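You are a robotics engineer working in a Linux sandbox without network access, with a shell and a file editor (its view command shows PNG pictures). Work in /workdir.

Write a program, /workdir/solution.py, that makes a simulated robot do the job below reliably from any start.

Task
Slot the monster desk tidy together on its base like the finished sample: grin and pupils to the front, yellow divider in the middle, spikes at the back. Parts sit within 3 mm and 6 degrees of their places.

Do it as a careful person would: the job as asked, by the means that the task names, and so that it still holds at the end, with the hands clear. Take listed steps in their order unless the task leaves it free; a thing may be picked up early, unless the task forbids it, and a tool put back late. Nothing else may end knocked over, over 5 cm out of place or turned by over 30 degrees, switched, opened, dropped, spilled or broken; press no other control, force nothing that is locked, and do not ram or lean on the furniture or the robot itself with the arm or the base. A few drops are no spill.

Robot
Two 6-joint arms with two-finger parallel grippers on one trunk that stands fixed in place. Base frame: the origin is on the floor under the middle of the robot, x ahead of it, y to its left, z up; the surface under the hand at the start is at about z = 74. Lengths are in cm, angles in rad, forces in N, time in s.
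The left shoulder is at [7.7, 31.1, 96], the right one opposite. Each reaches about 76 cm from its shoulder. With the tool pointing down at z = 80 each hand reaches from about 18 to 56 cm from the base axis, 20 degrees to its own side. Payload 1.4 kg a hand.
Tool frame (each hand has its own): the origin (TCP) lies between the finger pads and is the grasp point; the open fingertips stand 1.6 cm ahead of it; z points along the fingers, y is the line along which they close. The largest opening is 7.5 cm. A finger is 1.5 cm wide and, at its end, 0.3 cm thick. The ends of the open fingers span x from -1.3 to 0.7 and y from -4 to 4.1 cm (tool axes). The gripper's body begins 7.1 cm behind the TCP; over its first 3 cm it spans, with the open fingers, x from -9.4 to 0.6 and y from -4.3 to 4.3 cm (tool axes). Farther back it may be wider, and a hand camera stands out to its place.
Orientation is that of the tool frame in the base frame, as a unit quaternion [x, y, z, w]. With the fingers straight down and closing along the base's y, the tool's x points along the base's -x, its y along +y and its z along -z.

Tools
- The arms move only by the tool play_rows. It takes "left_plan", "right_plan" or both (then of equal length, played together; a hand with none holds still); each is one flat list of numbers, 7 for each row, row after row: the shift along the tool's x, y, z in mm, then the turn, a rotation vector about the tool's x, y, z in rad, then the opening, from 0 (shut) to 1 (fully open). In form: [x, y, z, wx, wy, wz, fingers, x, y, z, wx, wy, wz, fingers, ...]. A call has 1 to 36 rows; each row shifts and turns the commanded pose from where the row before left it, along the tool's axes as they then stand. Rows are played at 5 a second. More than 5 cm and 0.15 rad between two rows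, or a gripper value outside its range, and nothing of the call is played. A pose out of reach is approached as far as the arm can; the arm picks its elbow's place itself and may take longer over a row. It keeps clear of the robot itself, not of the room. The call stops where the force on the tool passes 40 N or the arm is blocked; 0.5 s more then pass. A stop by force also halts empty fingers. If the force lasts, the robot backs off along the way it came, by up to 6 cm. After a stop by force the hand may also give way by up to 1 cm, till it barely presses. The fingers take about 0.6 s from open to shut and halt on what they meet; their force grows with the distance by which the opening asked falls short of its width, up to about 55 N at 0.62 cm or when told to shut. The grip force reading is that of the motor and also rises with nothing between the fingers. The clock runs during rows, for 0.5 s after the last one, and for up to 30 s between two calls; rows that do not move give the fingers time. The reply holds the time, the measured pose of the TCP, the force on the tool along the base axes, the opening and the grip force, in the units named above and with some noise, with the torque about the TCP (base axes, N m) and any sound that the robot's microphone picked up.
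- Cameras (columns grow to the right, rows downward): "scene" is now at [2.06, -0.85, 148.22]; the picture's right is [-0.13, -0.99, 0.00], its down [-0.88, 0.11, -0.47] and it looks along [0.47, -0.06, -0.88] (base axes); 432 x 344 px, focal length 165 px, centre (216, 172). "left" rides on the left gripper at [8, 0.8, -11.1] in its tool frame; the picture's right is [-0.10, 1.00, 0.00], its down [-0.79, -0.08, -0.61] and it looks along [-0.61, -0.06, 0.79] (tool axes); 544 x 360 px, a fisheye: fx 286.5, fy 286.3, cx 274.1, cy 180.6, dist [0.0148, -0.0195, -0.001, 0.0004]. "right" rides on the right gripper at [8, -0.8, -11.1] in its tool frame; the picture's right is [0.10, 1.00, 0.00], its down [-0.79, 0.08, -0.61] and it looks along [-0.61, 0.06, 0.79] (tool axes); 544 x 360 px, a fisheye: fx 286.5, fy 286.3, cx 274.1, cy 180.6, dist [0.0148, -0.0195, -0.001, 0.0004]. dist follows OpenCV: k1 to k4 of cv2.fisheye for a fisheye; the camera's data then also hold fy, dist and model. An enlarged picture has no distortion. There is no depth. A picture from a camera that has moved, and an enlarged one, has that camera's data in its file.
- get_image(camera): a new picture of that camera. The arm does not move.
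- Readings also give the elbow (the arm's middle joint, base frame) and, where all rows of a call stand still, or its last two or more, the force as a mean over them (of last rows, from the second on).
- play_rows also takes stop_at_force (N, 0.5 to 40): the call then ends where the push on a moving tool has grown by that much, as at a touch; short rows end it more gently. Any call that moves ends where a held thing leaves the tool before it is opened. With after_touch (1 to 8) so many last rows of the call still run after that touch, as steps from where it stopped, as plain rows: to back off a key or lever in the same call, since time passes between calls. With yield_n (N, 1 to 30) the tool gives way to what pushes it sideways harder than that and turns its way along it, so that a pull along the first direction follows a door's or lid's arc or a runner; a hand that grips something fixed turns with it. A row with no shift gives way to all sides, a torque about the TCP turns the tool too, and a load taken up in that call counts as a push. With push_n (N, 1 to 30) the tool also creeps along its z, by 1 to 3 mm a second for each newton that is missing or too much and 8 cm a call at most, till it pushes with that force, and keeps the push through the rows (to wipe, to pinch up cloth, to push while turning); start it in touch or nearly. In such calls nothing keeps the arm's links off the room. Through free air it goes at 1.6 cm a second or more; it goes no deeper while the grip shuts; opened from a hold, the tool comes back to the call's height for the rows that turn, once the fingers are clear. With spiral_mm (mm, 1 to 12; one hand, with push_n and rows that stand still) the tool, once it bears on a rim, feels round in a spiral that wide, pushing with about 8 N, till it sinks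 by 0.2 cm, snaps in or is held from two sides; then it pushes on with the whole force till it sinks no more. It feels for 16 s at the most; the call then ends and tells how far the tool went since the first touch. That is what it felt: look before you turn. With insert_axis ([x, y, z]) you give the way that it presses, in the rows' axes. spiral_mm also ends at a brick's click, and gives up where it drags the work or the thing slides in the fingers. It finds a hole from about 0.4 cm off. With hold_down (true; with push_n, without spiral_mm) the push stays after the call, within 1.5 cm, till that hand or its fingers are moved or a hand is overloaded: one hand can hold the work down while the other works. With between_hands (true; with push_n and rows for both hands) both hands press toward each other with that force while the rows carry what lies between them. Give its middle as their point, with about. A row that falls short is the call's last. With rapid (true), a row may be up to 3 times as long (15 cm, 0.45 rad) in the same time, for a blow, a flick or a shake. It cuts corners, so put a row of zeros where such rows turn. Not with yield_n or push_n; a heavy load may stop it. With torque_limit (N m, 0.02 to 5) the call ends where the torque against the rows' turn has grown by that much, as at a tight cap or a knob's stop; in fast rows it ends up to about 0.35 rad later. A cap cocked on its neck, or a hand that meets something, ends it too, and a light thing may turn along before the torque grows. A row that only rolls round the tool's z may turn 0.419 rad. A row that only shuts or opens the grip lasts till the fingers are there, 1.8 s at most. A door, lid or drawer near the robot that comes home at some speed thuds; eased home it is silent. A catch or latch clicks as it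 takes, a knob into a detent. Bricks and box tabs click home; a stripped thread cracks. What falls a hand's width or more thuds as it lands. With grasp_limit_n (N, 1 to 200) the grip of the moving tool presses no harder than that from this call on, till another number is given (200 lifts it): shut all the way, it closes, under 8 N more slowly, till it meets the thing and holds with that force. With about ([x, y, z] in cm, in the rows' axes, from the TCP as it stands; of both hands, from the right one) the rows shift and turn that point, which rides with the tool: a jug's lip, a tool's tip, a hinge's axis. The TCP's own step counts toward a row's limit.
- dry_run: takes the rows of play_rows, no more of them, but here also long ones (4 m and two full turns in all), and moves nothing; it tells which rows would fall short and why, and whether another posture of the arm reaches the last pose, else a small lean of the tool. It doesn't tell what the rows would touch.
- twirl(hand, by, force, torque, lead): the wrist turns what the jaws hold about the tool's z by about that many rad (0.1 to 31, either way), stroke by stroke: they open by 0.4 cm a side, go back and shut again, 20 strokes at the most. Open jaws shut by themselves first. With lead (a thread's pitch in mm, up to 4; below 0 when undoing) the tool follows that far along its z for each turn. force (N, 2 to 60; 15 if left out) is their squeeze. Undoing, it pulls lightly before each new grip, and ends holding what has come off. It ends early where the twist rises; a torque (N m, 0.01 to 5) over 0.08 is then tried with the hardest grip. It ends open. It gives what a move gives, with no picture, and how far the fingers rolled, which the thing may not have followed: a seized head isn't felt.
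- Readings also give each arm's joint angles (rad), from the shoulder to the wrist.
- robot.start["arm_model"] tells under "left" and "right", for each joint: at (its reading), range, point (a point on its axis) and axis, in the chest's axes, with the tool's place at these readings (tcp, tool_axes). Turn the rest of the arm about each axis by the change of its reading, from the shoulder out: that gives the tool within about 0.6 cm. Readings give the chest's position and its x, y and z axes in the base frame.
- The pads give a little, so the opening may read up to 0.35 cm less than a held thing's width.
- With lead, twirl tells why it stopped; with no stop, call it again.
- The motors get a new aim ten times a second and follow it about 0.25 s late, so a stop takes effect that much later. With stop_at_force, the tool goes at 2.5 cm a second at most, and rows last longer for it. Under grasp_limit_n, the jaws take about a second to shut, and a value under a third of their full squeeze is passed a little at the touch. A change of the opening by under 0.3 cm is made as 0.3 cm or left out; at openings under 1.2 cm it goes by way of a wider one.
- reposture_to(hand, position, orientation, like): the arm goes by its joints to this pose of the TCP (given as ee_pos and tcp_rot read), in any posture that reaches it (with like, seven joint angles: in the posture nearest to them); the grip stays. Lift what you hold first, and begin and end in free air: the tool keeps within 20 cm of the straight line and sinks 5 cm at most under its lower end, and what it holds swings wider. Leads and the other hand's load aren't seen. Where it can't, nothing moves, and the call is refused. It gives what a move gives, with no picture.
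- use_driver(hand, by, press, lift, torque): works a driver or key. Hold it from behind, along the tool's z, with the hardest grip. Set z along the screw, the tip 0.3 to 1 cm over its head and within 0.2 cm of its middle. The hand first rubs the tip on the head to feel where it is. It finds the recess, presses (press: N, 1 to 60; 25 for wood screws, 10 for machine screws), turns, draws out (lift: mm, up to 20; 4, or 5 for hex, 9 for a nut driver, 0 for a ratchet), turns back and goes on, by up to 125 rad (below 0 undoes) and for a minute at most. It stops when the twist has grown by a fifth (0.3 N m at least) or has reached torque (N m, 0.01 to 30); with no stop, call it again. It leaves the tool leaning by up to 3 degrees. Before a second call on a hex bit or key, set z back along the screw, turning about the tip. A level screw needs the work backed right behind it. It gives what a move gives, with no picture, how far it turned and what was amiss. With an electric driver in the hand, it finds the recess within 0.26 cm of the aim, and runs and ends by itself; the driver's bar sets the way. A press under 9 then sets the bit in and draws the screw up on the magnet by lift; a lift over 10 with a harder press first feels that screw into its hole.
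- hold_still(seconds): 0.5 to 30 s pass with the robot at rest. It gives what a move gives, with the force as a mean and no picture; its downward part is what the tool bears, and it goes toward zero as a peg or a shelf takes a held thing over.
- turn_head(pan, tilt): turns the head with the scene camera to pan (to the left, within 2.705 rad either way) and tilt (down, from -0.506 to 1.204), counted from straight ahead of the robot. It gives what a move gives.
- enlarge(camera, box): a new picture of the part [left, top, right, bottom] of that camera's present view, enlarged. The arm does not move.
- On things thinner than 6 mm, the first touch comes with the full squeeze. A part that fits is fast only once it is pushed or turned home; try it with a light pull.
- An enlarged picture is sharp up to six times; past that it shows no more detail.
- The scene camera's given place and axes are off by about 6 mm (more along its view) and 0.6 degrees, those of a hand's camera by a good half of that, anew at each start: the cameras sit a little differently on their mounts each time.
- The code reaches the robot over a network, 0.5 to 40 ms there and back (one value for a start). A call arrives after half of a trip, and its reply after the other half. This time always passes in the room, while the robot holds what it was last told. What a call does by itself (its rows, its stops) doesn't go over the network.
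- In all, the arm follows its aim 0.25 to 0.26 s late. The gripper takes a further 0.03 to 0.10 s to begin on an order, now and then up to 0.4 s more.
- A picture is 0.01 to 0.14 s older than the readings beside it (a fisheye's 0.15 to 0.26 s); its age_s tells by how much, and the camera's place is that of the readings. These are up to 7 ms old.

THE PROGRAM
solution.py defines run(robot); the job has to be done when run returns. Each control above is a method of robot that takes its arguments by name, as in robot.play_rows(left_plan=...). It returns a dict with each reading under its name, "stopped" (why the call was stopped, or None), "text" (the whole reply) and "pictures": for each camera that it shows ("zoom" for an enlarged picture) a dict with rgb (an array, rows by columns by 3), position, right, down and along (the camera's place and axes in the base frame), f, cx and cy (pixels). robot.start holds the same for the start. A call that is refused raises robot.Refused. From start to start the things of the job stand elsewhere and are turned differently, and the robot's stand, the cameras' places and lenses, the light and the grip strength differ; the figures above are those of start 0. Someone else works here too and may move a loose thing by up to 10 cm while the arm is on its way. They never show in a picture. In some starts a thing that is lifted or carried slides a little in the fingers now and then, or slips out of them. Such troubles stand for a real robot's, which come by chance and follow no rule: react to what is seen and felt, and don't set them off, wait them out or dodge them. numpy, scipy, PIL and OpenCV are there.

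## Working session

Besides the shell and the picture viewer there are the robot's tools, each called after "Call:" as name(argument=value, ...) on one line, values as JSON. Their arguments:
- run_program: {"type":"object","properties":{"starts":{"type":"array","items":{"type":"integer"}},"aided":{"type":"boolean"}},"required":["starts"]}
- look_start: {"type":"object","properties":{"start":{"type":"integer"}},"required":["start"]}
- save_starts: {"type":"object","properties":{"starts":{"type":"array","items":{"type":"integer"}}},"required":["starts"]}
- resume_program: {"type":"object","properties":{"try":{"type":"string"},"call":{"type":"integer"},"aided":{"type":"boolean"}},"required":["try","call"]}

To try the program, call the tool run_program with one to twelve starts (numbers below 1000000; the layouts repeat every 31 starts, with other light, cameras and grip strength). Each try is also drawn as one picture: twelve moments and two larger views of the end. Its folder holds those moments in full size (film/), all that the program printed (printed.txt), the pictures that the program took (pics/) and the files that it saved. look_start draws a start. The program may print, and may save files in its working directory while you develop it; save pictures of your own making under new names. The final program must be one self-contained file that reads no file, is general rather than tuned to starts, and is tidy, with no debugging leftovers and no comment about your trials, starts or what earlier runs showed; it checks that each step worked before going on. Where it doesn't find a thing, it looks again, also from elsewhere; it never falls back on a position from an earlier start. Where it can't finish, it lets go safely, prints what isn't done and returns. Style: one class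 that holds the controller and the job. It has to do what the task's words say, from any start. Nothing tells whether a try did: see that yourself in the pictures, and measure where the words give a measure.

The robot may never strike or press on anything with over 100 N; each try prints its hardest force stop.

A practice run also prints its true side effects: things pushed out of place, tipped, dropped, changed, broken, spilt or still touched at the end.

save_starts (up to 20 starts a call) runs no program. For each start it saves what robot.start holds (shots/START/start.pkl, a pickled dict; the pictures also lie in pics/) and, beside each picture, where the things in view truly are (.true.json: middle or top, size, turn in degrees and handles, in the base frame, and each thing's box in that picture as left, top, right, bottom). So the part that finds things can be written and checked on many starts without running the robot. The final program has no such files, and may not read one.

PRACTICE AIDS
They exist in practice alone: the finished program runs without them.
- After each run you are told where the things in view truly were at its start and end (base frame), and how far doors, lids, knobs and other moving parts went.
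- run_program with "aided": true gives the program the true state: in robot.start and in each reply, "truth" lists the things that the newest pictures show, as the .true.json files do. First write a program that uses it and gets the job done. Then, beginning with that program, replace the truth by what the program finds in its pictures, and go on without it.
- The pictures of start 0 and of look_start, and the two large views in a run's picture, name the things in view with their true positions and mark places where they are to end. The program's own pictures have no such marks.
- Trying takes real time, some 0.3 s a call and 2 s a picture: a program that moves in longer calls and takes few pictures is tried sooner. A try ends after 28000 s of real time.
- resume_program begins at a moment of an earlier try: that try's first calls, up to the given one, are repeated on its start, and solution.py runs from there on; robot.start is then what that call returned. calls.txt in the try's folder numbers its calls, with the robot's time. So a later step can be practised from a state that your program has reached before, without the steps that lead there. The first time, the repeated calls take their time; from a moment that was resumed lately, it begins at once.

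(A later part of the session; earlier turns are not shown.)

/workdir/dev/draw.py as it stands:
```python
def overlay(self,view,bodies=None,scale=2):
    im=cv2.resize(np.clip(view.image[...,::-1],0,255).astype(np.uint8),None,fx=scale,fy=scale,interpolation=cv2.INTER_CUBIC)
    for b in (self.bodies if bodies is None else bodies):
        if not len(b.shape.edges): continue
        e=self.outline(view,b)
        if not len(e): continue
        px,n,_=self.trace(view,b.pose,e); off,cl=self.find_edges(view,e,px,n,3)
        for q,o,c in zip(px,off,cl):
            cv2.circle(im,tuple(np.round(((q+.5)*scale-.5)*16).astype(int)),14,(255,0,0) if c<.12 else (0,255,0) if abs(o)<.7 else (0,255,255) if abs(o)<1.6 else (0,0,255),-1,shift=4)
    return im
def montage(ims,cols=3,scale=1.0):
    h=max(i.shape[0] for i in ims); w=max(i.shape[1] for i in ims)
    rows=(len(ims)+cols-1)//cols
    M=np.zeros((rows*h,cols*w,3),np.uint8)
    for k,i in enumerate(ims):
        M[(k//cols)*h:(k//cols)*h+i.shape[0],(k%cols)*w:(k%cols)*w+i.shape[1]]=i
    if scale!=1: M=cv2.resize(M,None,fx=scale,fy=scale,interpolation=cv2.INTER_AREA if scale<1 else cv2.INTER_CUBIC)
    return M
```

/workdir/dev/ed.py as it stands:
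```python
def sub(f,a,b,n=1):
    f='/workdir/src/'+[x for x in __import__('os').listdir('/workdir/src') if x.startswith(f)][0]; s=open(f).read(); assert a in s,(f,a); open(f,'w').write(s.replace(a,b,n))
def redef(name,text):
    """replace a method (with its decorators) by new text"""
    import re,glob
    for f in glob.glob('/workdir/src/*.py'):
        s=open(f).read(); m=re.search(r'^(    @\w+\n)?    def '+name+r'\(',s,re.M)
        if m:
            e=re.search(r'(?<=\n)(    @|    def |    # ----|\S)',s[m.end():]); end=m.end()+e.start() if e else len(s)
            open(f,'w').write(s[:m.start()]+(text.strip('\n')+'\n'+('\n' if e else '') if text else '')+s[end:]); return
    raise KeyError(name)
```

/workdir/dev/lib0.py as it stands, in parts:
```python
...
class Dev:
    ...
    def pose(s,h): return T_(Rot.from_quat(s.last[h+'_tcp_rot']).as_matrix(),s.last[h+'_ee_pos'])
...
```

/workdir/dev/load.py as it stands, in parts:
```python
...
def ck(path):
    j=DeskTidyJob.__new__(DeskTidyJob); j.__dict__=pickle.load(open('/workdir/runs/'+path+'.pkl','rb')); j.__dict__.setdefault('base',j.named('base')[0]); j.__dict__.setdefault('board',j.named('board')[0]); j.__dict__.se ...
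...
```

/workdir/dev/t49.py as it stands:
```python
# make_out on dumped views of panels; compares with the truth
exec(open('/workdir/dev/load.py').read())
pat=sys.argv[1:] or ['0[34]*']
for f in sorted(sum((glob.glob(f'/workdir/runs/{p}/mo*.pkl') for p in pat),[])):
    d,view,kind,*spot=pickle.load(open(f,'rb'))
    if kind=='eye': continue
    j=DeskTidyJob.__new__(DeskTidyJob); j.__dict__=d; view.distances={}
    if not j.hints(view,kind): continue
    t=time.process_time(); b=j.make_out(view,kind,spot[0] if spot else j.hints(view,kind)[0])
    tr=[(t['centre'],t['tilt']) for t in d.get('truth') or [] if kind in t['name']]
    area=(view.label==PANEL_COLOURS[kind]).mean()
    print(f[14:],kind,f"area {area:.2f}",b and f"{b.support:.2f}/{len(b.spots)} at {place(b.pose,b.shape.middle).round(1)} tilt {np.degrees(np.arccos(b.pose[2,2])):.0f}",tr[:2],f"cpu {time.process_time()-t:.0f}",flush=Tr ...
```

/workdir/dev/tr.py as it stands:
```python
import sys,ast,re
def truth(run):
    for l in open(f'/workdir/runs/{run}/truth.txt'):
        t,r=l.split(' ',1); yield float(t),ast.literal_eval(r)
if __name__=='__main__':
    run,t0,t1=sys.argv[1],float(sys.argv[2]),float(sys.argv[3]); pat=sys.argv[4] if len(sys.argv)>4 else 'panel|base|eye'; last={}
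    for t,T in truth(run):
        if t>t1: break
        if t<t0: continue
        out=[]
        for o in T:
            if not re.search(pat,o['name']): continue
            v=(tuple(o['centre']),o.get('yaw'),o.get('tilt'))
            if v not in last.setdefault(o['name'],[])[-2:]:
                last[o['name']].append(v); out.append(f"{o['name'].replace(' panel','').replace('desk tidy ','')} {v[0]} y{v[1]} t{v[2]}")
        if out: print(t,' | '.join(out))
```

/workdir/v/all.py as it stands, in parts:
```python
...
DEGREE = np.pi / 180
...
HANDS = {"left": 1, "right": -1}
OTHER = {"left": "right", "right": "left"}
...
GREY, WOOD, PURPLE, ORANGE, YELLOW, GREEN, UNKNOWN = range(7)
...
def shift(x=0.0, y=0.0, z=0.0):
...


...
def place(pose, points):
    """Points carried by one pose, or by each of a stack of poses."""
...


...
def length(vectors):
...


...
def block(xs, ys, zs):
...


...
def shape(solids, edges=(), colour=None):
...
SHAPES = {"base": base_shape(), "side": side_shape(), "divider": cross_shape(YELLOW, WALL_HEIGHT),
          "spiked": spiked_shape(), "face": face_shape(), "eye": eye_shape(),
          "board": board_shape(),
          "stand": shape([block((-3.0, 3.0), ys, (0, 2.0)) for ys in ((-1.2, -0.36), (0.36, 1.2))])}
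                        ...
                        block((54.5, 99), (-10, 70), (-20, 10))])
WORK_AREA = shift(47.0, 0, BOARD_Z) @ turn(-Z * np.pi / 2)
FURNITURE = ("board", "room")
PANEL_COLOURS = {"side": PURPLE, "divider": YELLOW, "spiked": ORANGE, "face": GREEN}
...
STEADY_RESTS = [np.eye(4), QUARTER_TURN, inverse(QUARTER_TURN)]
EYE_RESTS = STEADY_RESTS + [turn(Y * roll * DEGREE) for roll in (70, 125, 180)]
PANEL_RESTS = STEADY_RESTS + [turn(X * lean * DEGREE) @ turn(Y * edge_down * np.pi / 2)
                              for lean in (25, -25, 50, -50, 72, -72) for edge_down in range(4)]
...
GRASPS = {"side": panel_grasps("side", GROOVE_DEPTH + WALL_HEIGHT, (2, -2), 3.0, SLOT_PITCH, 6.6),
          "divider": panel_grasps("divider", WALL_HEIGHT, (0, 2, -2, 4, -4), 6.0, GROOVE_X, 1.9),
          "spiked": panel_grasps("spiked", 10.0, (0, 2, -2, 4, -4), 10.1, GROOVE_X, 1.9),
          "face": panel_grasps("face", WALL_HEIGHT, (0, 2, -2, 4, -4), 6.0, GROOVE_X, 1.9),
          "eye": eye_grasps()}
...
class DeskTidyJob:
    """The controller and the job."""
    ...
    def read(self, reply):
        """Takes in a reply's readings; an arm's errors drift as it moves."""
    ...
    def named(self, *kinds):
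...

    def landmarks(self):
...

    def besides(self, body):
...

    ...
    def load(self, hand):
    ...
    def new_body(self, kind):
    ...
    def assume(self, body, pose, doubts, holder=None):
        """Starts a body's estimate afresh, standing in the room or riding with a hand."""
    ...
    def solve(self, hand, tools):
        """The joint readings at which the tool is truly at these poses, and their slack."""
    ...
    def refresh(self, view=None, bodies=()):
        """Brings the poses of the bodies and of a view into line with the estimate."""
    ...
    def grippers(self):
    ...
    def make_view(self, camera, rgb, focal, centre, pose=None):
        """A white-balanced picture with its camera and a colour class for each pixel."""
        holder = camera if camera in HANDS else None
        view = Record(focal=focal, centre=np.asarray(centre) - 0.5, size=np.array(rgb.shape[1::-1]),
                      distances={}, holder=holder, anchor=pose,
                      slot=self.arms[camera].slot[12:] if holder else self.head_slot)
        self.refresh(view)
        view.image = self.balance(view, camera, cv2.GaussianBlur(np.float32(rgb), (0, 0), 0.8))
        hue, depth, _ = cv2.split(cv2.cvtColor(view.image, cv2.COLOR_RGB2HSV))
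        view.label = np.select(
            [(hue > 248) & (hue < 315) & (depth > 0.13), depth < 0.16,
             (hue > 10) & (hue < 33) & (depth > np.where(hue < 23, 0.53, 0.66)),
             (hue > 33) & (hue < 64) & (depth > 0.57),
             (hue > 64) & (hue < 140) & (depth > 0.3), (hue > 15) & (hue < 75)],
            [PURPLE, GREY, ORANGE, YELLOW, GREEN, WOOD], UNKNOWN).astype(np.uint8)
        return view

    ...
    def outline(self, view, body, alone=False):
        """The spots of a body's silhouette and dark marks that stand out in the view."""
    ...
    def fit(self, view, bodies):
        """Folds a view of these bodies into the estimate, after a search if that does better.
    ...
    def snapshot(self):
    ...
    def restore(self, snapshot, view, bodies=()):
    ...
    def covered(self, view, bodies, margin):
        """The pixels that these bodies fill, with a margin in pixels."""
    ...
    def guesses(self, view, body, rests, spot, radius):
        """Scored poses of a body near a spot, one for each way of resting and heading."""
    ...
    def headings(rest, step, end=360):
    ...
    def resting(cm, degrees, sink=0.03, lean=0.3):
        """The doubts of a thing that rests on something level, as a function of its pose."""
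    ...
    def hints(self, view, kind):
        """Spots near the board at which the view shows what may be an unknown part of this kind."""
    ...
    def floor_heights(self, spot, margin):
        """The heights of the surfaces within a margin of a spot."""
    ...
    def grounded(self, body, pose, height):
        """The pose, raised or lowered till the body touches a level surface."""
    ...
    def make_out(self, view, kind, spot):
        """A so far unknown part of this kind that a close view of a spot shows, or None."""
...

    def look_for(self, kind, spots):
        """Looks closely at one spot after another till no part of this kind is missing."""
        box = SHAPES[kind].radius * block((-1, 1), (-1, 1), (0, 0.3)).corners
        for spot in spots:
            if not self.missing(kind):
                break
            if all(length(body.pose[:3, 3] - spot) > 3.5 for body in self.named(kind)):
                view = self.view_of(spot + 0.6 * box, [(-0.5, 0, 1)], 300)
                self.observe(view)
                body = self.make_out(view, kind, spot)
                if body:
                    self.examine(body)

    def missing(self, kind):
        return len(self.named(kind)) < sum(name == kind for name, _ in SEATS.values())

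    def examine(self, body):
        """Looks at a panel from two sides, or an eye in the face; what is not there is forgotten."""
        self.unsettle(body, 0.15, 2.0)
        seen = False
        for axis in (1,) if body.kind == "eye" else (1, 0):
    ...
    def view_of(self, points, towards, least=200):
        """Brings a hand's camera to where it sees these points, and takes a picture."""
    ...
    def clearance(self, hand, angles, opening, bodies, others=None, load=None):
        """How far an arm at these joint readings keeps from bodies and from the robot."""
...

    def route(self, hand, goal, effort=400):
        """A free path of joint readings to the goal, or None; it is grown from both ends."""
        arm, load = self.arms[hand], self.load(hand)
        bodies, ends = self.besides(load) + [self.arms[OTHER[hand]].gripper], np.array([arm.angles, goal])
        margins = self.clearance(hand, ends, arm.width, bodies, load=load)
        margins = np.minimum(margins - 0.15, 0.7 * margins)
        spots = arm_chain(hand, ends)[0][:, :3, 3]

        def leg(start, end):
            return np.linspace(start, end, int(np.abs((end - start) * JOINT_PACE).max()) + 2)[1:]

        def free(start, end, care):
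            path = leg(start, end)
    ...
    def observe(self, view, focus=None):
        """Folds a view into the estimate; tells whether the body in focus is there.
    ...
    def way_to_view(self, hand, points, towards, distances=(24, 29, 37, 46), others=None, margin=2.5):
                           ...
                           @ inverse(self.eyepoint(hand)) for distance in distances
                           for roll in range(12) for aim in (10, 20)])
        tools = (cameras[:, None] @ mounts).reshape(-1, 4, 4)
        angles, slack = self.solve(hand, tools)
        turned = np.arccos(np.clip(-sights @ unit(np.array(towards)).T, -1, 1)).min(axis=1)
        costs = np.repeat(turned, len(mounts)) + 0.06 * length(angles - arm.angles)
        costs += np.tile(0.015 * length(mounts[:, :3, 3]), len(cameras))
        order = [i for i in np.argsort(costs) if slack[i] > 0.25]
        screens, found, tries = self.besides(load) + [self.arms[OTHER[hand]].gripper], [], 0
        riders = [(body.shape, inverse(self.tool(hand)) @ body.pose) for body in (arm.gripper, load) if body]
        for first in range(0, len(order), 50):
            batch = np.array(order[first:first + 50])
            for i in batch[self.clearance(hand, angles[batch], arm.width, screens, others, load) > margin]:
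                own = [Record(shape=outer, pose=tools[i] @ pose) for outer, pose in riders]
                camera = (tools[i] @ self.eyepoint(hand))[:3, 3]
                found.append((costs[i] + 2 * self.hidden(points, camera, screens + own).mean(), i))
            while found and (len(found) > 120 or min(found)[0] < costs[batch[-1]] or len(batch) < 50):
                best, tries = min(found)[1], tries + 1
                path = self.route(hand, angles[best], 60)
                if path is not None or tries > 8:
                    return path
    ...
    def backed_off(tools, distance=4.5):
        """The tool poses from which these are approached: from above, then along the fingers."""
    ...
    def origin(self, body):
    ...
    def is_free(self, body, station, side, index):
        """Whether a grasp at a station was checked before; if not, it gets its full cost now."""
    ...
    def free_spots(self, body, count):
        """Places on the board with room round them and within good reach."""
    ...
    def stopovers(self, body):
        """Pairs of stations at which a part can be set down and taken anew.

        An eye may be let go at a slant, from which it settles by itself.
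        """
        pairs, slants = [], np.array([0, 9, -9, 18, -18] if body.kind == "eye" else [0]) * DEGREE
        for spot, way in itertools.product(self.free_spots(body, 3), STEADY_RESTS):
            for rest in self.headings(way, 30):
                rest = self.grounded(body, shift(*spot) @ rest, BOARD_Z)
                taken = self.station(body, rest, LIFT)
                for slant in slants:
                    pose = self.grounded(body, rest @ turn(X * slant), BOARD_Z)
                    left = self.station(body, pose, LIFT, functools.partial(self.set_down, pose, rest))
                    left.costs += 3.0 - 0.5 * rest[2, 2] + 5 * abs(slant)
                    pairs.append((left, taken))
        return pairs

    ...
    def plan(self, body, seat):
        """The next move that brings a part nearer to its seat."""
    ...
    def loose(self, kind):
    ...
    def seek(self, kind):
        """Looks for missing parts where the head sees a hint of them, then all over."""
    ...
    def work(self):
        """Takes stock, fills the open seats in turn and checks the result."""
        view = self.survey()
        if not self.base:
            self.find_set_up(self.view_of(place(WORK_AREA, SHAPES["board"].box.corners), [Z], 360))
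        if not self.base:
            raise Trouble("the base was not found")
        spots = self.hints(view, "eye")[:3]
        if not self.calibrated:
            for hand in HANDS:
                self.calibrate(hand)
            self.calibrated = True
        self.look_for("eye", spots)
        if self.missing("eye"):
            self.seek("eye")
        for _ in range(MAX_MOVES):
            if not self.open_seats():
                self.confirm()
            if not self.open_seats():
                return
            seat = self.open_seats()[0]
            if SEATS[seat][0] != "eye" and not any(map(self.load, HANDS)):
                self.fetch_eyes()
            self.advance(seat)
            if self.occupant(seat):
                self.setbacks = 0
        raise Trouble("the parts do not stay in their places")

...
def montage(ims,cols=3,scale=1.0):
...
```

```bash
cd /workdir; cat > v/p.py <<'E'
exec(open('/workdir/dev/load.py').read())
ims=[]
for f in sys.argv[1:]:
    d,view,kind,spot=pickle.load(open(f'runs/{f}.pkl','rb')); j=DeskTidyJob.__new__(DeskTidyJob); j.__dict__=d; view.distances={}
    print(f,j.hints(view,kind),[(t['centre'],t['tilt'],t['yaw']) for t in d['truth'] if kind in t['name']])
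    body=j.new_body(kind); spot=j.hints(view,kind)[0]
    rests=[j.grounded(body,pose,h) for h in j.floor_heights(spot,1.5) for way in PANEL_RESTS for pose in j.headings(way,15)]
    G=sorted(j.guesses(view,body,rests,spot,3.9),key=lambda g:-g[0])
    for sc,p in G[:12]:
        snap=j.snapshot(); j.assume(body,p,j.resting(0.7,8,0.7,8)(p)); j.refresh(view,[body]); n0=len(j.outline(view,body,True))
        j.fit(view,[body]); print(f"{sc:.2f} n{n0}",place(p,body.shape.middle).round(1),p[:3,2].round(1),'->',f"{body.support:.2f}/{len(body.spots)}",place(body.pose,body.shape.middle).round(1),body.pose[:3,2]); j.restore(snap,view)
    lab=(view.label==PANEL_COLOURS[kind]); im=np.clip(view.image[...,::-1],0,255).astype(np.uint8).copy(); im[lab]=im[lab]//2+(100,0,0); ims.append(im)
cv2.imwrite('v/m.png',montage(ims,3,0.8))
E
python3 v/p.py 040_start134/mo403 040_start148/mo312 040_start148/mo368 | cut -c1-160
```

```text
040_start134/mo403 [array([58.29, 15.53, 76.9 ])] [([57.9, 13.8, 76.9], 78, -109.0)]
0.47 n137 [59.1 12.3 80.5] [-0.4  0.   0.9] -> 0.11/95 [58.7 12.5 80.3] [-0.43  0.02  0.9 ]
0.45 n142 [59.1 12.5 80.5] [-0.4 -0.   0.9] -> 0.07/107 [58.8 12.4 80.3] [-0.41 -0.01  0.91]
0.41 n131 [59.5 11.6 81. ] [ 0.3  1.  -0. ] -> 0.17/129 [59.4 11.7 81.5] [0.25 0.96 0.09]
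0.40 n131 [59.5 11.6 81. ] [0.3 1.  0. ] -> 0.17/129 [59.4 11.7 81.5] [0.25 0.96 0.09]
0.39 n232 [58.4 14.7 81. ] [ 1.  -0.3  0. ] -> 0.38/232 [58.3 14.7 81.3] [ 0.96 -0.28  0.  ]
0.39 n131 [59.3 11.6 80.5] [ 0.4 -0.  -0.9] -> 0.14/96 [58.9 12.1 80.4] [ 0.44  0.08 -0.89]
0.39 n131 [59.3 11.6 80.5] [ 0.4  0.  -0.9] -> 0.14/96 [58.9 12.1 80.4] [ 0.44  0.08 -0.89]
0.37 n232 [58.4 14.7 81. ] [ 1.  -0.3 -0. ] -> 0.38/232 [58.3 14.7 81.3] [ 0.96 -0.28  0.  ]
0.37 n118 [57.6 12.6 81. ] [0. 1. 0.] -> 0.14/91 [57.9 12.8 81.1] [0.07 1.   0.06]
0.37 n129 [59.5 11.9 80.5] [-0.4  0.1  0.9] -> 0.09/98 [59.7 11.9 80.5] [-0.42  0.1   0.9 ]
0.36 n157 [59.5 12.9 80.5] [-0.4  0.1  0.9] -> 0.19/135 [58.4 12.7 80.8] [-0.57  0.13  0.81]
0.36 n116 [57.6 12.3 81. ] [ 0.  1. -0.] -> 0.13/110 [57.9 12.5 81.5] [0.09 0.99 0.15]
040_start148/mo312 [array([48.05, 46.12, 76.9 ])] [([49.8, 41.5, 76.9], 106, -93.0)]
0.37 n232 [47.6 46.3 81. ] [-1.  -0.3  0. ] -> 0.23/137 [47.4 46.2 81.3] [-0.97 -0.24  0.02]
0.36 n232 [47.6 46.3 81. ] [-1.  -0.3 -0. ] -> 0.23/137 [47.4 46.2 81.3] [-0.97 -0.24  0.02]
0.35 n237 [50.8 46.4 80.5] [ 0.1 -0.4 -0.9] -> 0.22/143 [51.5 46.1 80.8] [ 0.2  -0.33 -0.92]
0.35 n249 [51.1 46.7 80.5] [-0.1  0.4  0.9] -> 0.28/53 [49.9 45.8 80.3] [-0.27  0.18  0.95]
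0.35 n237 [50.8 46.4 80.5] [ 0.1 -0.4 -0.9] -> 0.18/117 [50.9 46.3 80.7] [ 0.11 -0.4  -0.91]
0.34 n249 [51.1 46.7 80.5] [-0.1  0.4  0.9] -> 0.24/126 [51.  46.8 80.8] [-0.03  0.44  0.9 ]
0.33 n254 [49.4 47.4 80.5] [-0.2  0.4  0.9] -> 0.15/114 [49.6 47.4 80.5] [-0.21  0.38  0.9 ]
0.33 n266 [52.  47.9 80.9] [0. 0. 1.] -> 0.29/99 [52.  47.7 80.9] [-0. -0.  1.]
0.32 n266 [52.  47.9 80.9] [0. 0. 1.] -> 0.29/99 [52.  47.7 80.9] [-0. -0.  1.]
0.32 n234 [50.6 46.7 81. ] [1.  0.3 0. ] -> 0.24/127 [50.4 46.4 80.8] [ 0.97  0.24 -0.02]
0.32 n256 [49.6 47.4 80.5] [-0.2  0.4  0.9] -> 0.19/135 [49.5 47.6 81.1] [-0.17  0.4   0.9 ]
0.32 n231 [48.9 47.4 81. ] [0.9 0.5 0. ] -> 0.28/97 [49.  45.7 81.8] [0.95 0.29 0.13]
040_start148/mo368 [array([48.26, 45.2 , 76.9 ])] [([49.8, 41.5, 76.9], 106, -93.0)]
0.50 n285 [51.6 44.4 80.5] [-0.1  0.4  0.9] -> 0.13/115 [51.6 44.9 80.3] [-0.12  0.42  0.9 ]
0.49 n282 [51.5 44.4 80.5] [-0.1  0.4  0.9] -> 0.08/123 [51.6 44.7 80.3] [-0.11  0.4   0.91]
0.48 n249 [50.1 44.9 81. ] [-1.  -0.3  0. ] -> 0.09/67 [50.4 44.7 81.5] [-0.96 -0.29  0.04]
0.47 n250 [50.2 44.8 81. ] [-1.  -0.3 -0. ] -> 0.08/107 [50.1 45.  81.5] [-0.96 -0.27  0.08]
0.47 n262 [51.3 44.2 80.5] [ 0.1 -0.4 -0.9] -> 0.06/112 [51.7 44.2 80.6] [ 0.15 -0.41 -0.9 ]
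0.47 n267 [51.2 44.1 80.5] [ 0.1 -0.4 -0.9] -> 0.10/148 [51.4 43.6 80.4] [ 0.13 -0.44 -0.89]
0.45 n225 [49.7 44.8 80.5] [-0.2  0.4  0.9] -> 0.15/86 [48.8 44.3 80.3] [-0.34  0.33  0.88]
0.45 n237 [51.7 44.6 81. ] [ 1.   0.3 -0. ] -> 0.03/119 [51.6 44.9 80.9] [ 0.95  0.32 -0.02]
0.45 n209 [47.7 43.8 80.5] [-0.2  0.4  0.9] -> 0.11/127 [47.9 44.1 80.5] [-0.19  0.41  0.89]
0.43 n237 [51.6 44.6 81. ] [1.  0.3 0. ] -> 0.06/128 [51.4 44.9 80.5] [ 0.94  0.34 -0.07]
0.42 n248 [50.2 43.9 80.5] [-0.  -0.4 -0.9] -> 0.25/140 [50.5 43.5 79.7] [-0.06 -0.47 -0.88]
0.42 n241 [48.5 44.1 80.5] [ 0.2 -0.4 -0.9] -> 0.05/133 [48.7 44.2 80.4] [ 0.24 -0.36 -0.9 ]
```

View /workdir/v/m.png

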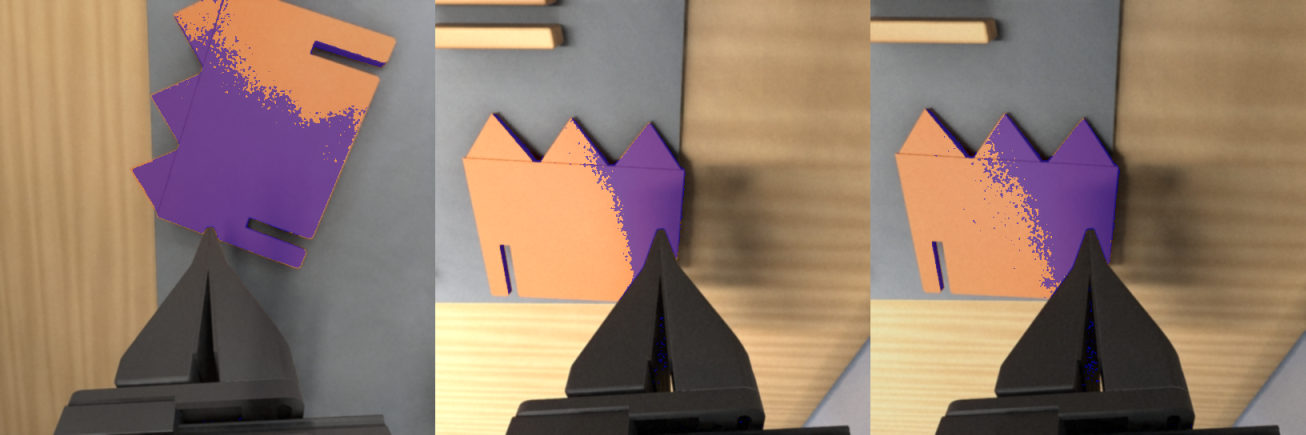

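```bash
cd /workdir; cat > v/p.py <<'E'
exec(open('/workdir/dev/load.py').read())
H=np.zeros((2,16,12))
hb=np.arange(12,45,2); db=np.arange(0.30,0.91,0.05)
fs=sorted(glob.glob('runs/03[5-9]*/[om][bo]*.pkl')+glob.glob('runs/04*/[om][bo]*.pkl')); print(len(fs))
for f in fs:
    try: d,view,*r=pickle.load(open(f,'rb'))
    except Exception as e: continue
    j=DeskTidyJob.__new__(DeskTidyJob); j.__dict__=d
    tr=[t for t in d.get('truth') or [] if 'spik' in t['name']]
    hue,depth,val=cv2.split(cv2.cvtColor(view.image,cv2.COLOR_RGB2HSV))
    sp=j.named('spiked')
    # orange: inside the spiked panel's estimate, or the connected warm blob round a fallen one
    m=np.zeros(hue.shape,bool)
    if 'mo' in f.split('/')[-1] and r[0]=='spiked':
        warm=((hue>10)&(hue<29)&(depth>0.5)).astype(np.uint8); n,lab,st,c=cv2.connectedComponentsWithStats(warm)
        for i in range(1,n):
            if st[i,4]>5000 and (view.label[lab==i]==ORANGE).mean()>0.1: m|=lab==i
        m=cv2.erode(m.astype(np.uint8),np.ones((7,7)))>0
        o=np.ones_like(m)
    else:
        if not sp: continue
        try:
            o=j.covered(view,sp+j.named('sample'),15)
            if getattr(sp[0],'support',0)>0.8 and len(sp[0].spots)>60:
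                m=(cv2.erode(j.covered(view,sp,0).astype(np.uint8),np.ones((15,15)))>0)&~j.covered(view,[b for b in j.landmarks()+j.grippers() if b.kind not in('spiked','base')],8)
        except Exception as e: continue
    for k,mask in enumerate((m,~o)):
        h=np.histogram2d(hue[mask],depth[mask],[hb,db])[0]; H[k]+=h>150
for k in (0,1):
    print('orange' if k==0 else 'other','views with >150 px'); print('    ',' '.join(f"{x:4.2f}" for x in db[:-1]))
    for i in range(16): print(f"{hb[i]:4d}",' '.join(f"{int(x):4d}" for x in H[k,i]))
E
python3 v/p.py
```

```text
145Traceback (most recent call last):
  File "/workdir/v/p.py", line 14, in <module>
    if 'mo' in f.split('/')[-1] and r[0]=='spiked':
                                    ~^^^
IndexError: list index out of range
```

```bash
cd /workdir; sed -i "s/if 'mo' in f.split('\/')\[-1\] and r\[0\]=='spiked'/if 'mo' in f.split('\/')[-1] and r and r[0]=='spiked'/" v/p.py; python3 v/p.py
```

```text
145
orange views with >150 px
     0.30 0.35 0.40 0.45 0.50 0.55 0.60 0.65 0.70 0.75 0.80 0.85
  12    0    0    0    0    0    0    0    0    0    0    0    0
  14    0    0    0    0    0    0    0    0    0    0    0    0
  16    0    0    0    0    0    0    0    0    0    0    0    0
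  18    0    0    0    0    0    0    6    6    2    2    0    0
  20    0    0    0    0    0    8    9   20   28   19    6    1
  22    0    0    0    0    3    8   12   16   17   17    1    0
  24    0    0    0    0    3    9    9    3    0    0    0    0
  26    0    0    0    0    4    2    0    0    0    0    0    0
  28    0    0    0    2    1    0    0    0    0    0    0    0
  30    0    2    2    3    1    0    0    0    0    0    0    0
  32    0    2    2    2    0    0    0    0    0    0    0    0
  34    0    0    1    0    0    0    0    0    0    0    0    0
  36    0    1    0    0    0    0    0    0    0    0    0    0
  38    0    1    0    0    0    0    0    0    0    0    0    0
  40    1    1    0    0    0    0    0    0    0    0    0    0
  42    1    0    0    0    0    0    0    0    0    0    0    0
other views with >150 px
     0.30 0.35 0.40 0.45 0.50 0.55 0.60 0.65 0.70 0.75 0.80 0.85
  12    4    3    0    0    0    0    0    0    0    0    0    0
  14    5    3    0    0    0    0    0    0    0    0    0    0
  16    5    2    0    0    0    0    0    0    0    0    0    0
  18    7    3    1    2    1    1    3    3    2    1    1    0
  20    9    8    4    4    5    4    7    8    8    7    2    0
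  22   15    6    8    8    5    6    7    8    9    8    3    0
  24   32   19   16   15   13    8    6    3    0    0    0    0
  26   55   48   55   47   43   23   15    2    0    0    0    0
  28   76   83   96   92   73   31    4    0    0    0    0    0
  30   80   98  100   97   61   12    1    0    0    0    0    0
  32   64   93   99   71   14    2    1    3    0    0    0    0
  34   47   96   89   17    5    1    2    3    4    3    3    0
  36   51   86   54    3    2    0    2    6    8    8    4    1
  38   64   67   13    0    2    2    1    8   13   17    3    0
  40   66   44    5    1    1    5   10   14   20   21    6    0
  42   60   24    0    1    2    2    7   13   22   16    2    0
```

```bash
cd /workdir; sed -i 's/^H=.*/H=np.zeros((2,5,12))/; s/^hb=.*/hb=np.array([23,25,27,29,31,33]); db=np.arange(40,281,20)/; s/h=np.histogram2d(hue\[mask\],depth\[mask\],\[hb,db\])/mask=mask\&(depth>0.5)\&(depth<0.66); h=np.histogram2d(hue[mask],val[mask],[hb,db])/; s/range(16)/range(5)/; s/{x:4.2f}/{x:4.0f}/' v/p.py; python3 v/p.py
```

```text
145
orange views with >150 px
       40   60   80  100  120  140  160  180  200  220  240  260
  23    0    0    0    0    0    0    0    0    6    8    4    2
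  25    0    0    0    0    0    0    0    0    4    5    3    2
  27    0    0    0    0    0    0    0    0    0    1    1    1
  29    0    0    0    1    0    0    0    0    0    0    0    0
  31    0    0    0    0    0    0    0    0    0    0    0    0
other views with >150 px
       40   60   80  100  120  140  160  180  200  220  240  260
  23    3    4    3    1    0    0    0    0    0    5    3    1
  25    2    4    8    7    2    2    1    0    1    1    1    1
  27    2    9   22   26   25   18   15   14    7    3    1    0
  29    2   14   22   27   33   38   33   32   24    9    5    1
  31    2    3    4    7    7    9    7    6    3    2    0    0
```

```bash
cd /workdir; cat > v/e.py <<'E'
exec(open('dev/ed.py').read())
sub('30',"""        hue, depth, _ = cv2.split(cv2.cvtColor(view.image, cv2.COLOR_RGB2HSV))
""","""        hue, depth, value = cv2.split(cv2.cvtColor(view.image, cv2.COLOR_RGB2HSV))
        reddish = hue < np.where(value > 185, 27.5, 23)
""")
sub('30',"np.where(hue < 23, 0.53, 0.66)","np.where(reddish, 0.52, 0.66)")
redef('look_for','''
    def look_for(self, kind, spots):
        """Looks closely at one spot after another till no part of this kind is missing."""
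        box = 0.6 * SHAPES[kind].radius * block((-1, 1), (-1, 1), (0, 0.3)).corners
        for spot in spots:
            if not self.missing(kind):
                break
            if any(length(body.pose[:3, 3] - spot) < 3.5 for body in self.named(kind)):
                continue
            for _ in range(2):
                view = self.view_of(spot + box, [(-0.5, 0, 1)], 300)
                self.observe(view)
                hints = [] if kind == "eye" else self.hints(view, kind)
                if not hints or length(hints[0] - spot) < 4:
                    break
                spot = hints[0]
            body = self.make_out(view, kind, spot)
            if body:
                self.examine(body)
''')
E
python3 v/e.py
cat >> dev/load.py <<'E'
def relabel(view):
    hue,depth,value=cv2.split(cv2.cvtColor(view.image,cv2.COLOR_RGB2HSV)); view.distances={}
    view.label[(hue>10)&(hue<np.where(value>185,27.5,23))&(depth>0.52)]=ORANGE
E
sed -i 's/view.distances={}$/relabel(view)/; s/if kind==.eye.: continue/if kind!="spiked": continue/' dev/t49.py; python3 dev/t49.py '040*' | cut -c1-200; cat dev/t38.py; sed -n '572,626p' runs/040_start134/log.txt | grep -v "steer\|look" | cut -c1-200;  python3 dev/tr.py 040_start134 1340 1460 'eye' | cut -c1-170 | tail -12
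```

```text
040_start124/mo264.pkl spiked area 0.17 0.93/322 at [51.8 29.7 77.1] tilt 90 [([51.1, 29.7, 77.2], 90)] cpu 7
040_start127/mo464.pkl spiked area 0.04 0.88/238 at [58.9 33.8 81. ] tilt 11 [([57.9, 33.4, 81.2], 11)] cpu 7
040_start128/mo298.pkl spiked area 0.16 0.90/231 at [58.5 43.  77.4] tilt 87 [([58.1, 42.6, 77.2], 90)] cpu 7
040_start129/mo300.pkl spiked area 0.15 0.84/146 at [51.3 30.8 76.5] tilt 90 [([51.0, 31.0, 76.3], 90)] cpu 7
040_start131/mo266.pkl spiked area 0.13 0.90/177 at [58.3 36.7 75.6] tilt 100 [([56.8, 37.2, 75.8], 100)] cpu 13
040_start134/mo403.pkl spiked area 0.23 0.91/320 at [58.1 13.9 77.3] tilt 78 [([57.9, 13.8, 76.9], 78)] cpu 7
040_start134/mo415.pkl spiked area 0.23 0.96/168 at [58.2 14.2 77. ] tilt 78 [([57.9, 13.8, 76.9], 78)] cpu 8
040_start134/mo417.pkl spiked area 0.06 0.82/177 at [57.7 14.1 77.5] tilt 75 [([57.9, 13.8, 76.9], 78)] cpu 6
040_start134/mo431.pkl spiked area 0.02 1.00/70 at [55.2 15.8 77.2] tilt 89 [([57.9, 13.8, 76.9], 78)] cpu 4
040_start134/mo459.pkl spiked area 0.23 0.88/314 at [58.1 13.9 77.1] tilt 78 [([57.9, 13.8, 76.9], 78)] cpu 8
040_start134/mo471.pkl spiked area 0.23 0.98/105 at [58.2 14.2 77.1] tilt 78 [([57.9, 13.8, 76.9], 78)] cpu 8
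040_start148/mo312.pkl spiked area 0.11 None [([49.8, 41.5, 76.9], 106)] cpu 8
040_start148/mo324.pkl spiked area 0.03 0.82/32 at [50. 38. 83.] tilt 87 [([49.8, 41.5, 76.9], 106)] cpu 7
040_start148/mo330.pkl spiked area 0.04 0.85/47 at [48.1 40.  80.4] tilt 121 [([49.8, 41.5, 76.9], 106)] cpu 5
040_start148/mo368.pkl spiked area 0.16 0.87/211 at [49.9 41.7 77.1] tilt 106 [([49.8, 41.5, 76.9], 106)] cpu 8
040_start148/mo380.pkl spiked area 0.02 0.94/95 at [50.1 41.8 76.8] tilt 107 [([49.8, 41.5, 76.9], 106)] cpu 7
040_start148/mo387.pkl spiked area 0.05 0.71/72 at [48.9 41.3 76.8] tilt 95 [([49.8, 41.5, 76.9], 106)] cpu 5
exec(open('/workdir/dev/load.py').read())
j=ck(sys.argv[1]); kind=sys.argv[2]
b=j.named(kind)[0]; st=j.origin(b)
for side,h in enumerate(HANDS):
    for i in np.flatnonzero(np.isfinite(st.costs[side])):
        g=GRASPS[kind][i]; c0=st.costs[side,i]; j.is_free(b,st,side,i); T=st.tools[i]
        qq=j.solve(h,np.array([j.backed_off(T,back) for back in (0,1.5,3,4.5)]))[0]
        print(h,i,g.firm,round(g.lean/DEGREE),'ahead',T[:3,2],'at',T[:3,3],f"{c0:.1f} {st.costs[side,i]:.1f}",j.clearance(h,qq,g.opening,j.besides(b),[]).min().round(2),j.clearance(h,qq,g.opening,[b],[]).min().round(2),[(o.kind,j.clearance(h,qq,g.opening,[o],[]).min().round(2)) for o in j.besides(b) if j.clearance(h,qq,g.opening,[o],[]).min()<0.5])
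1359.9 #740 TROUBLE the eye slipped out of the right hand
1372.1 #751 made out eye 285 (array([ 51.6, -49. ,  77. ]), np.float64(0.97)) cpu 1.6
1377.8 #753 FLAT 287 0.96->0.96 turned 0 tilt 179 yaw 134 [ 51.5 -49.   75.5] true [([51.0, -49.2, 75.5], 180, -45.0)]
1377.8 #753 EXAMINED eye [ 51.5 -49.   75.5] z [ 0.02  0.01 -1.  ] y [-0.72 -0.7  -0.02] 
1377.8 #753 ADVANCE left eye
1377.8 #753 plan eye None [38.  18.6 75. ] 1.15 right [-0.71  0.   -0.71  0.64  0.    1.94] w 1.6 lean 0 insert cpu 0.0
1377.8 #753 plan eye None [ 51.5 -49.   77. ] inf cpu 5.0
1414.9 #769 TAKEN right 1.55 35.2 rise 3.80
1432.4 #776   off [-1.   0.9 35.4  0.7  0.3  0.3] F [2.3, 0.9, -0.8] w 1.55
1434.0 #779   off [-0.3  0.4 22.6 -0.3 -0.1  0.1] F [0.4, 1.3, -0.2] w 1.55
1435.8 #782   off [ 0.  -0.6 19.2 -0.5  0.2 -0.1] F [3.8, 1.8, 0.0] w 1.55
1437.7 #785   off [ 0.2  0.1 14.3 -0.1  0.3 -0. ] F [-0.2, 0.4, 0.3] w 1.55
1439.6 #787   off [ 0.6 -0.8 11.1 -0.1  0.2 -0.1] F [-0.9, 0.8, 0.5] w 1.55
1441.0 #789   off [ 0.   0.4 11.   0.1  0.3  0. ] F [0.0, 0.0, -0.1] w 1.55
1442.5 #791   off [-0.1 -0.2  6.8  0.   0.2 -0. ] F [-1.1, -0.9, -0.1] w 1.55
1443.9 #793   off [-0.1  0.1  1.2  0.1 -0.1  0.1] F [0.4, -0.4, 0.8] w 1.55
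1445.3 #795   off [-0.3  0.4  1.2  0.2 -0.2  0. ] F [0.2, -0.6, 2.3] w 1.55
1446.7 #797   off [-1.   0.7  0.8  0.1  0.6  0.6] F [-1.0, -0.9, 3.8] w 1.55
1448.1 #798 LOWERED 0.8mm F [0.2, 0.2, 0.9] now [-1.   0.3  1.5  0.1  1.   0.6]
1449.4 #799 SPRING [-0.2  0.2 -0.1  0.   0.   0. ]
1452.6 #803 FASTEN eye [-0.5  0.2  0.9 -0.   1.4  0.9]
1452.6 #803 SEATS right side:0.4mm/0.1d left side:0.3mm/0.1d divider:0.4mm/0.1d spikes:0.4mm/0.1d face:0.4mm/0.3d left eye:0.0mm/0.0d
1452.6 #803 ADVANCE right eye
1452.6 #803 plan eye None [ 51.5 -49.   77. ] inf cpu 4.4
1452.6 #803 TROUBLE no eye can be brought to its place
1471.7 #813 ADVANCE right eye
1435.8 wooden eye (47.9, -0.4, 87.5) y-90.0 t1
1435.8 wooden eye (47.8, -0.5, 87.4) y-90.0 t1 | wooden eye (51.0, -49.2, 75.5) y-45.0 t180
1437.7 wooden eye (47.9, -0.4, 87.1) y-90.0 t1
1437.7 wooden eye (47.9, -0.5, 87.1) y-90.0 t1 | wooden eye (51.0, -49.2, 75.5) y-45.0 t180
1439.6 wooden eye (47.8, -0.5, 86.8) y-90.0 t1
1441.0 wooden eye (48.0, -0.4, 86.8) y-90.0 t1 | wooden eye (51.0, -49.2, 75.5) y-45.0 t180
1442.5 wooden eye (47.9, -0.4, 86.4) y-90.0 t2
1443.9 wooden eye (47.9, -0.4, 85.8) y-90.0 t2 | wooden eye (51.0, -49.2, 75.5) y-45.0 t180
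1445.3 wooden eye (48.0, -0.4, 85.8) y-90.0 t1
1446.7 wooden eye (48.0, -0.3, 85.8) y-90.0 t1 | wooden eye (51.0, -49.2, 75.5) y-45.0 t180
1448.1 wooden eye (48.0, -0.3, 85.8) y-90.0 t0
1449.4 wooden eye (47.9, -0.3, 85.8) y-90.0 t0 | wooden eye (51.0, -49.2, 75.5) y-45.0 t180
```

```bash
cd /workdir; cat > v/p.py <<'E'
exec(open('/workdir/dev/load.py').read())
j=ck('040_start134/ck803'); b=j.loose('eye')[0]; st=j.origin(b); print(b.pose, j.board.pose[:3,3])
for side,h in enumerate(HANDS):
    I=np.flatnonzero(np.isfinite(st.costs[side])); print(h,len(I))
    for i in I:
        g=GRASPS['eye'][i]; c0=st.costs[side,i]; j.is_free(b,st,side,i); T=st.tools[i]
        qq=j.solve(h,np.array([j.backed_off(T,back) for back in (0,1.5,3,4.5)]))[0]
        if i%3==0 or np.isfinite(st.costs[side,i]): print(h,i,round(g.width,1),round(g.lean/DEGREE),'ahead',T[:3,2],f"{c0:.1f} {st.costs[side,i]:.1f}",[(o.kind,float(j.clearance(h,qq,g.opening,[o],[]).min().round(2))) for o in j.bodies if j.clearance(h,qq,g.opening,[o],[]).min()<0.3])
E
python3 v/p.py | cut -c1-150 | head -50
```

```text
[[  0.7   -0.72   0.02  51.52]
 [ -0.72  -0.7    0.01 -49.03]
 [  0.01  -0.02  -1.    77.02]
 [  0.     0.     0.     1.  ]] [49.97 -2.69 74.9 ]
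left 0
right 39
right 165 1.6 0 ahead [ 0.5 -0.5 -0.7] 0.5 0.5 []
right 171 1.6 0 ahead [ 0.44 -0.43 -0.79] 0.3 0.3 []
right 177 1.6 0 ahead [ 0.36 -0.35 -0.86] 0.1 0.1 []
right 183 1.6 0 ahead [ 0.28 -0.27 -0.92] 0.0 0.4 []
right 189 1.6 0 ahead [ 0.2  -0.18 -0.96] 0.0 inf [('room', -0.49)]
right 192 3.4 0 ahead [-0.17 -0.17 -0.97] 0.8 inf [('sample', -1.3), ('room', -0.95)]
right 195 1.6 0 ahead [ 0.11 -0.08 -0.99] 0.0 inf [('room', -1.23)]
right 198 3.4 0 ahead [-0.08 -0.08 -0.99] 0.4 inf [('sample', 0.1), ('room', -1.63)]
right 201 1.6 0 ahead [ 0.02  0.01 -1.  ] 0.8 inf [('room', -1.97)]
right 204 3.4 0 ahead [ 0.02  0.01 -1.  ] 0.1 inf [('room', -2.22)]
right 210 3.4 0 ahead [ 0.11  0.1  -0.99] 0.0 inf [('room', -2.83)]
right 216 3.4 0 ahead [ 0.2   0.19 -0.96] 0.1 inf [('room', -3.46)]
right 222 3.4 0 ahead [ 0.29  0.28 -0.92] 0.3 inf [('room', -3.93)]
right 228 3.4 0 ahead [ 0.37  0.36 -0.86] 0.5 inf [('room', -4.5)]
right 234 3.4 0 ahead [ 0.45  0.43 -0.78] 0.7 inf [('room', -4.67)]
```

```bash
cd /workdir; cat > v/e.py <<'E'
exec(open('dev/ed.py').read())
sub('60',"""        An eye may be let go at a slant, from which it settles by itself.
        \"\"\"
        pairs, slants = [], np.array([0, 9, -9, 18, -18] if body.kind == "eye" else [0]) * DEGREE
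        for spot, way in itertools.product(self.free_spots(body, 3), STEADY_RESTS):
""","""        An eye may be let go at a slant, from which it settles by itself, or upside down.
        \"\"\"
        pairs, ways, slants = [], STEADY_RESTS, [0]
        if body.kind == "eye":
            ways, slants = ways + EYE_RESTS[-1:], np.array([0, 9, -9, 18, -18]) * DEGREE
        for spot, way in itertools.product(self.free_spots(body, 3), ways):
""")
sub('60',"left.costs += 3.0 - 0.5 * rest[2, 2] + 5 * abs(slant)","left.costs += 3.0 - min(0.5 * rest[2, 2], 2 * rest[2, 2]) + 5 * abs(slant)")
E
python3 v/e.py; cat > v/p.py <<'E'
exec(open('/workdir/dev/load.py').read())
j=ck('040_start134/ck803'); b=j.loose('eye')[0]; t=time.time(); m=j.plan(b,'right eye'); print(m.cost,time.time()-t, m.action.args if np.isfinite(m.cost) else '')
import json
for n in range(31):
    fs=glob.glob(f'shots/{n}/pics/*scene*.true.json')
    if not fs: continue
    T=json.load(open(fs[0])); T=T if isinstance(T,list) else list(T.values())[0]
    if n==0: print([t['name'] for t in T])
    B=[t for t in T if 'base' in t['name']][0]
    if n<8: print(n,B.get('centre'),[(t['name'],t.get('centre') or t.get('top'),t.get('size')) for t in T if not any(k in t['name'] for k in('eye','panel','base','side','divider','sample','stand'))])
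E
python3 v/p.py | cut -c1-420
```

```text
13.124452948295625 14.090077877044678 (array([[  0.87,   0.5 ,  -0.  ,  38.42],
       [  0.5 ,  -0.87,  -0.  , -39.83],
       [ -0.  ,   0.  ,  -1.  ,  77.88],
       [  0.  ,   0.  ,   0.  ,   1.  ]]), array([[  0.87,   0.5 ,  -0.  ,  38.42],
       [  0.5 ,  -0.87,  -0.  , -39.83],
       [ -0.  ,   0.  ,  -1.  ,  77.88],
       [  0.  ,   0.  ,   0.  ,   1.  ]]))Traceback (most recent call last):
  File "/workdir/v/p.py", line 8, in <module>
    if n==0: print([t['name'] for t in T])
                                       ^
TypeError: 'float' object is not iterable
```

```bash
cd /workdir; cat > v/e.py <<'E'
exec(open('dev/ed.py').read())
sub('60',"left.costs += 3.0 - min(0.5 * rest[2, 2], 2 * rest[2, 2]) + 5 * abs(slant)","left.costs += 3.0 - 0.5 * rest[2, 2] + 5 * abs(slant)")
sub('10','''WORK_AREA = shift(''','''SHAPES["unknown"] = shape([block((-44, 44), (-18, 18), (0, 12))])
WORK_AREA = shift(''')
sub('50','''    def route(self, hand, goal, effort=400):
        """A free path of joint readings to the goal, or None; it is grown from both ends."""
        arm, load = self.arms[hand], self.load(hand)
        bodies, ends = self.besides(load) + [self.arms[OTHER[hand]].gripper], np.array([arm.angles, goal])
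''','''    def obstacles(self, hand):
        """All that an arm has to keep off; a missing panel may stand anywhere on the board."""
        bodies = self.besides(self.load(hand)) + [self.arms[OTHER[hand]].gripper]
        if any(map(self.missing, PANEL_COLOURS)):
            bodies.append(Record(shape=SHAPES["unknown"], pose=self.board.pose if self.board else WORK_AREA))
        return bodies

    def route(self, hand, goal, effort=400):
        """A free path of joint readings to the goal, or None; it is grown from both ends."""
        arm, load, bodies = self.arms[hand], self.load(hand), self.obstacles(hand)
        ends = np.array([arm.angles, goal])
''')
sub('50',"self.clearance(hand, angles[batch], arm.width, screens, others, load) > margin]:","self.clearance(hand, angles[batch], arm.width, bodies, others, load) > margin]:")
sub('50',"""        screens, found, tries = self.besides(load) + [self.arms[OTHER[hand]].gripper], [], 0
""","""        bodies, found, tries = self.obstacles(hand), [], 0
        screens = [body for body in bodies if body.shape is not SHAPES["unknown"]]
""")
sub('70',"""        if self.missing("eye"):
            self.seek("eye")
""","""        for kind in filter(self.missing, (*PANEL_COLOURS, "eye")):
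            self.seek(kind)
""")
E
python3 v/e.py; grep -n "TROUBLE" runs/040_start131/log.txt; awk '/no free way/{print NR}' runs/040_start131/log.txt | head -1 | { read n; sed -n "$((n-10)),$((n+22))p" runs/040_start131/log.txt | grep -v steer | cut -c1-170; }
```

```text
105: 236.3 #134 TROUBLE the divider slipped out of the left hand
190: 399.4 #247 TROUBLE the spiked slipped out of the left hand
212: 472.2 #293 TROUBLE the right hand has no free way
218: 502.4 #306 TROUBLE the right hand has no free way
301: 689.9 #414 TROUBLE the face slipped out of the left hand
400: 890.3 #545 TROUBLE the eye slipped out of the left hand
 450.4 #277     look 102 left cam 0.3mm 0.16d spi*:260/0.87 d[ 0.2 -0.1 -0.1 -0.   0.  -0.1] 
 452.7 #280     look 103 left cam 0.4mm 0.09d spi*:260/0.84 d[ 0.   0.1 -0.1 -0.   0.  -0. ] 
 463.9 #289 TAKEN left 1.17 34.1 rise 3.61
 463.9 #290     look 104 left cam 0.0mm 0.00d spi*:206/0.94 d[ 0.3  0.7  1.4  0.3 -0.2  0.1] 
 470.1 #292     look 105 left cam 1.5mm 0.70d sam:204/0.77 fac:125/0.59 bas:71/0.85 spi*:218/0.85 d[ 2.  -2.8 10.  -1.   0.8 -0.1] 
 472.2 #293 TROUBLE the right hand has no free way
 489.7 #302     look 106 None cam 0.2mm 0.01d sam:1088/0.86 sid:161/0.88 sid:135/0.99 fac:328/0.87 bas:336/0.97 eye:80/0.89 eye:75/0.87 div:224/0.91 spi:280/0.53  
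 489.7 #302 ADVANCE spikes
 489.7 #302 plan spiked left [18.5 32.2 98.6] 8.05 left [ 0.    0.87  0.5  -5.97 -1.49  1.1 ] w 1.3 lean 0 hand_over cpu 1.2
 489.7 #303     look 107 left cam 1.5mm 0.91d sam:289/0.73 sid:107/0.95 sid:95/0.95 fac:131/0.84 bas:57/0.65 eye:75/0.92 div:110/0.73 spi*:223/0.53 d[ 0.9 -1.3 -1.1  0.4 
 500.2 #305     look 108 left cam 1.6mm 0.64d sam:710/0.79 fac:169/0.93 spi*:172/0.88 d[-1.   3.7 -7.8  1.3 -0.4  0.1] 
 502.4 #306 TROUBLE the right hand has no free way
 519.4 #315     look 109 None cam 0.1mm 0.00d sam:1088/0.86 sid:161/0.88 sid:135/0.99 fac:328/0.88 bas:336/0.96 eye:75/0.92 eye:75/0.87 div:224/0.91 spi:270/0.69  
 519.4 #315 ADVANCE spikes
 519.4 #315 plan spiked left [17.7 32.  99. ] 8.12 left [ 0.    0.87  0.5  -5.97 -1.49  1.1 ] w 1.3 lean 0 hand_over cpu 1.1
 519.4 #316     look 110 left cam 0.8mm 0.14d sam:453/0.90 sid:106/0.95 sid:93/1.00 fac:194/0.89 bas:61/0.64 eye:75/0.87 div:105/0.77 spi*:204/0.81 d[-0.4  0.4  0.6  0.  
 532.1 #319     look 111 left cam 0.8mm 0.44d sam:101/0.66 sid:120/0.91 fac:234/0.94 bas:97/0.70 div:99/0.97 spi*:201/0.97 d[ 1.1 -1.  -0.   0.1  0.2 -0. ] 
 554.6 #324     look 112 right cam 4.4mm 0.61d sid:216/0.96 sid:224/0.98 fac:89/0.91 bas:241/0.90 eye:75/0.91 div:181/0.66 spi*:235/0.91 d[-0.1 -0.1 -0.2  0.1  0.  -0.1] 
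 558.1 #327     look 113 right cam 0.4mm 0.06d sid:166/0.93 sid:222/0.98 fac:87/0.78 bas:213/0.92 eye:75/0.89 div:172/0.65 spi*:203/0.91 d[-0. -0. -0.  0. -0. -0.] 
 564.9 #331 SPRING [ 0.1 -0.4  1.1 -0.4 -0.3 -0. ]
 567.1 #332 TAKEN right 0.54 34.0 rise -0.15
 567.1 #332 SEATS right side:0.2mm/0.2d left side:0.5mm/0.1d divider:0.4mm/0.1d
 567.1 #332 ADVANCE spikes
 567.1 #332 plan spiked right [34.5  8.4 96.2] 3.17 right [ 0.77  0.   -0.64 -0.15  0.    9.  ] w 0.6 lean 4 insert cpu 0.1
```

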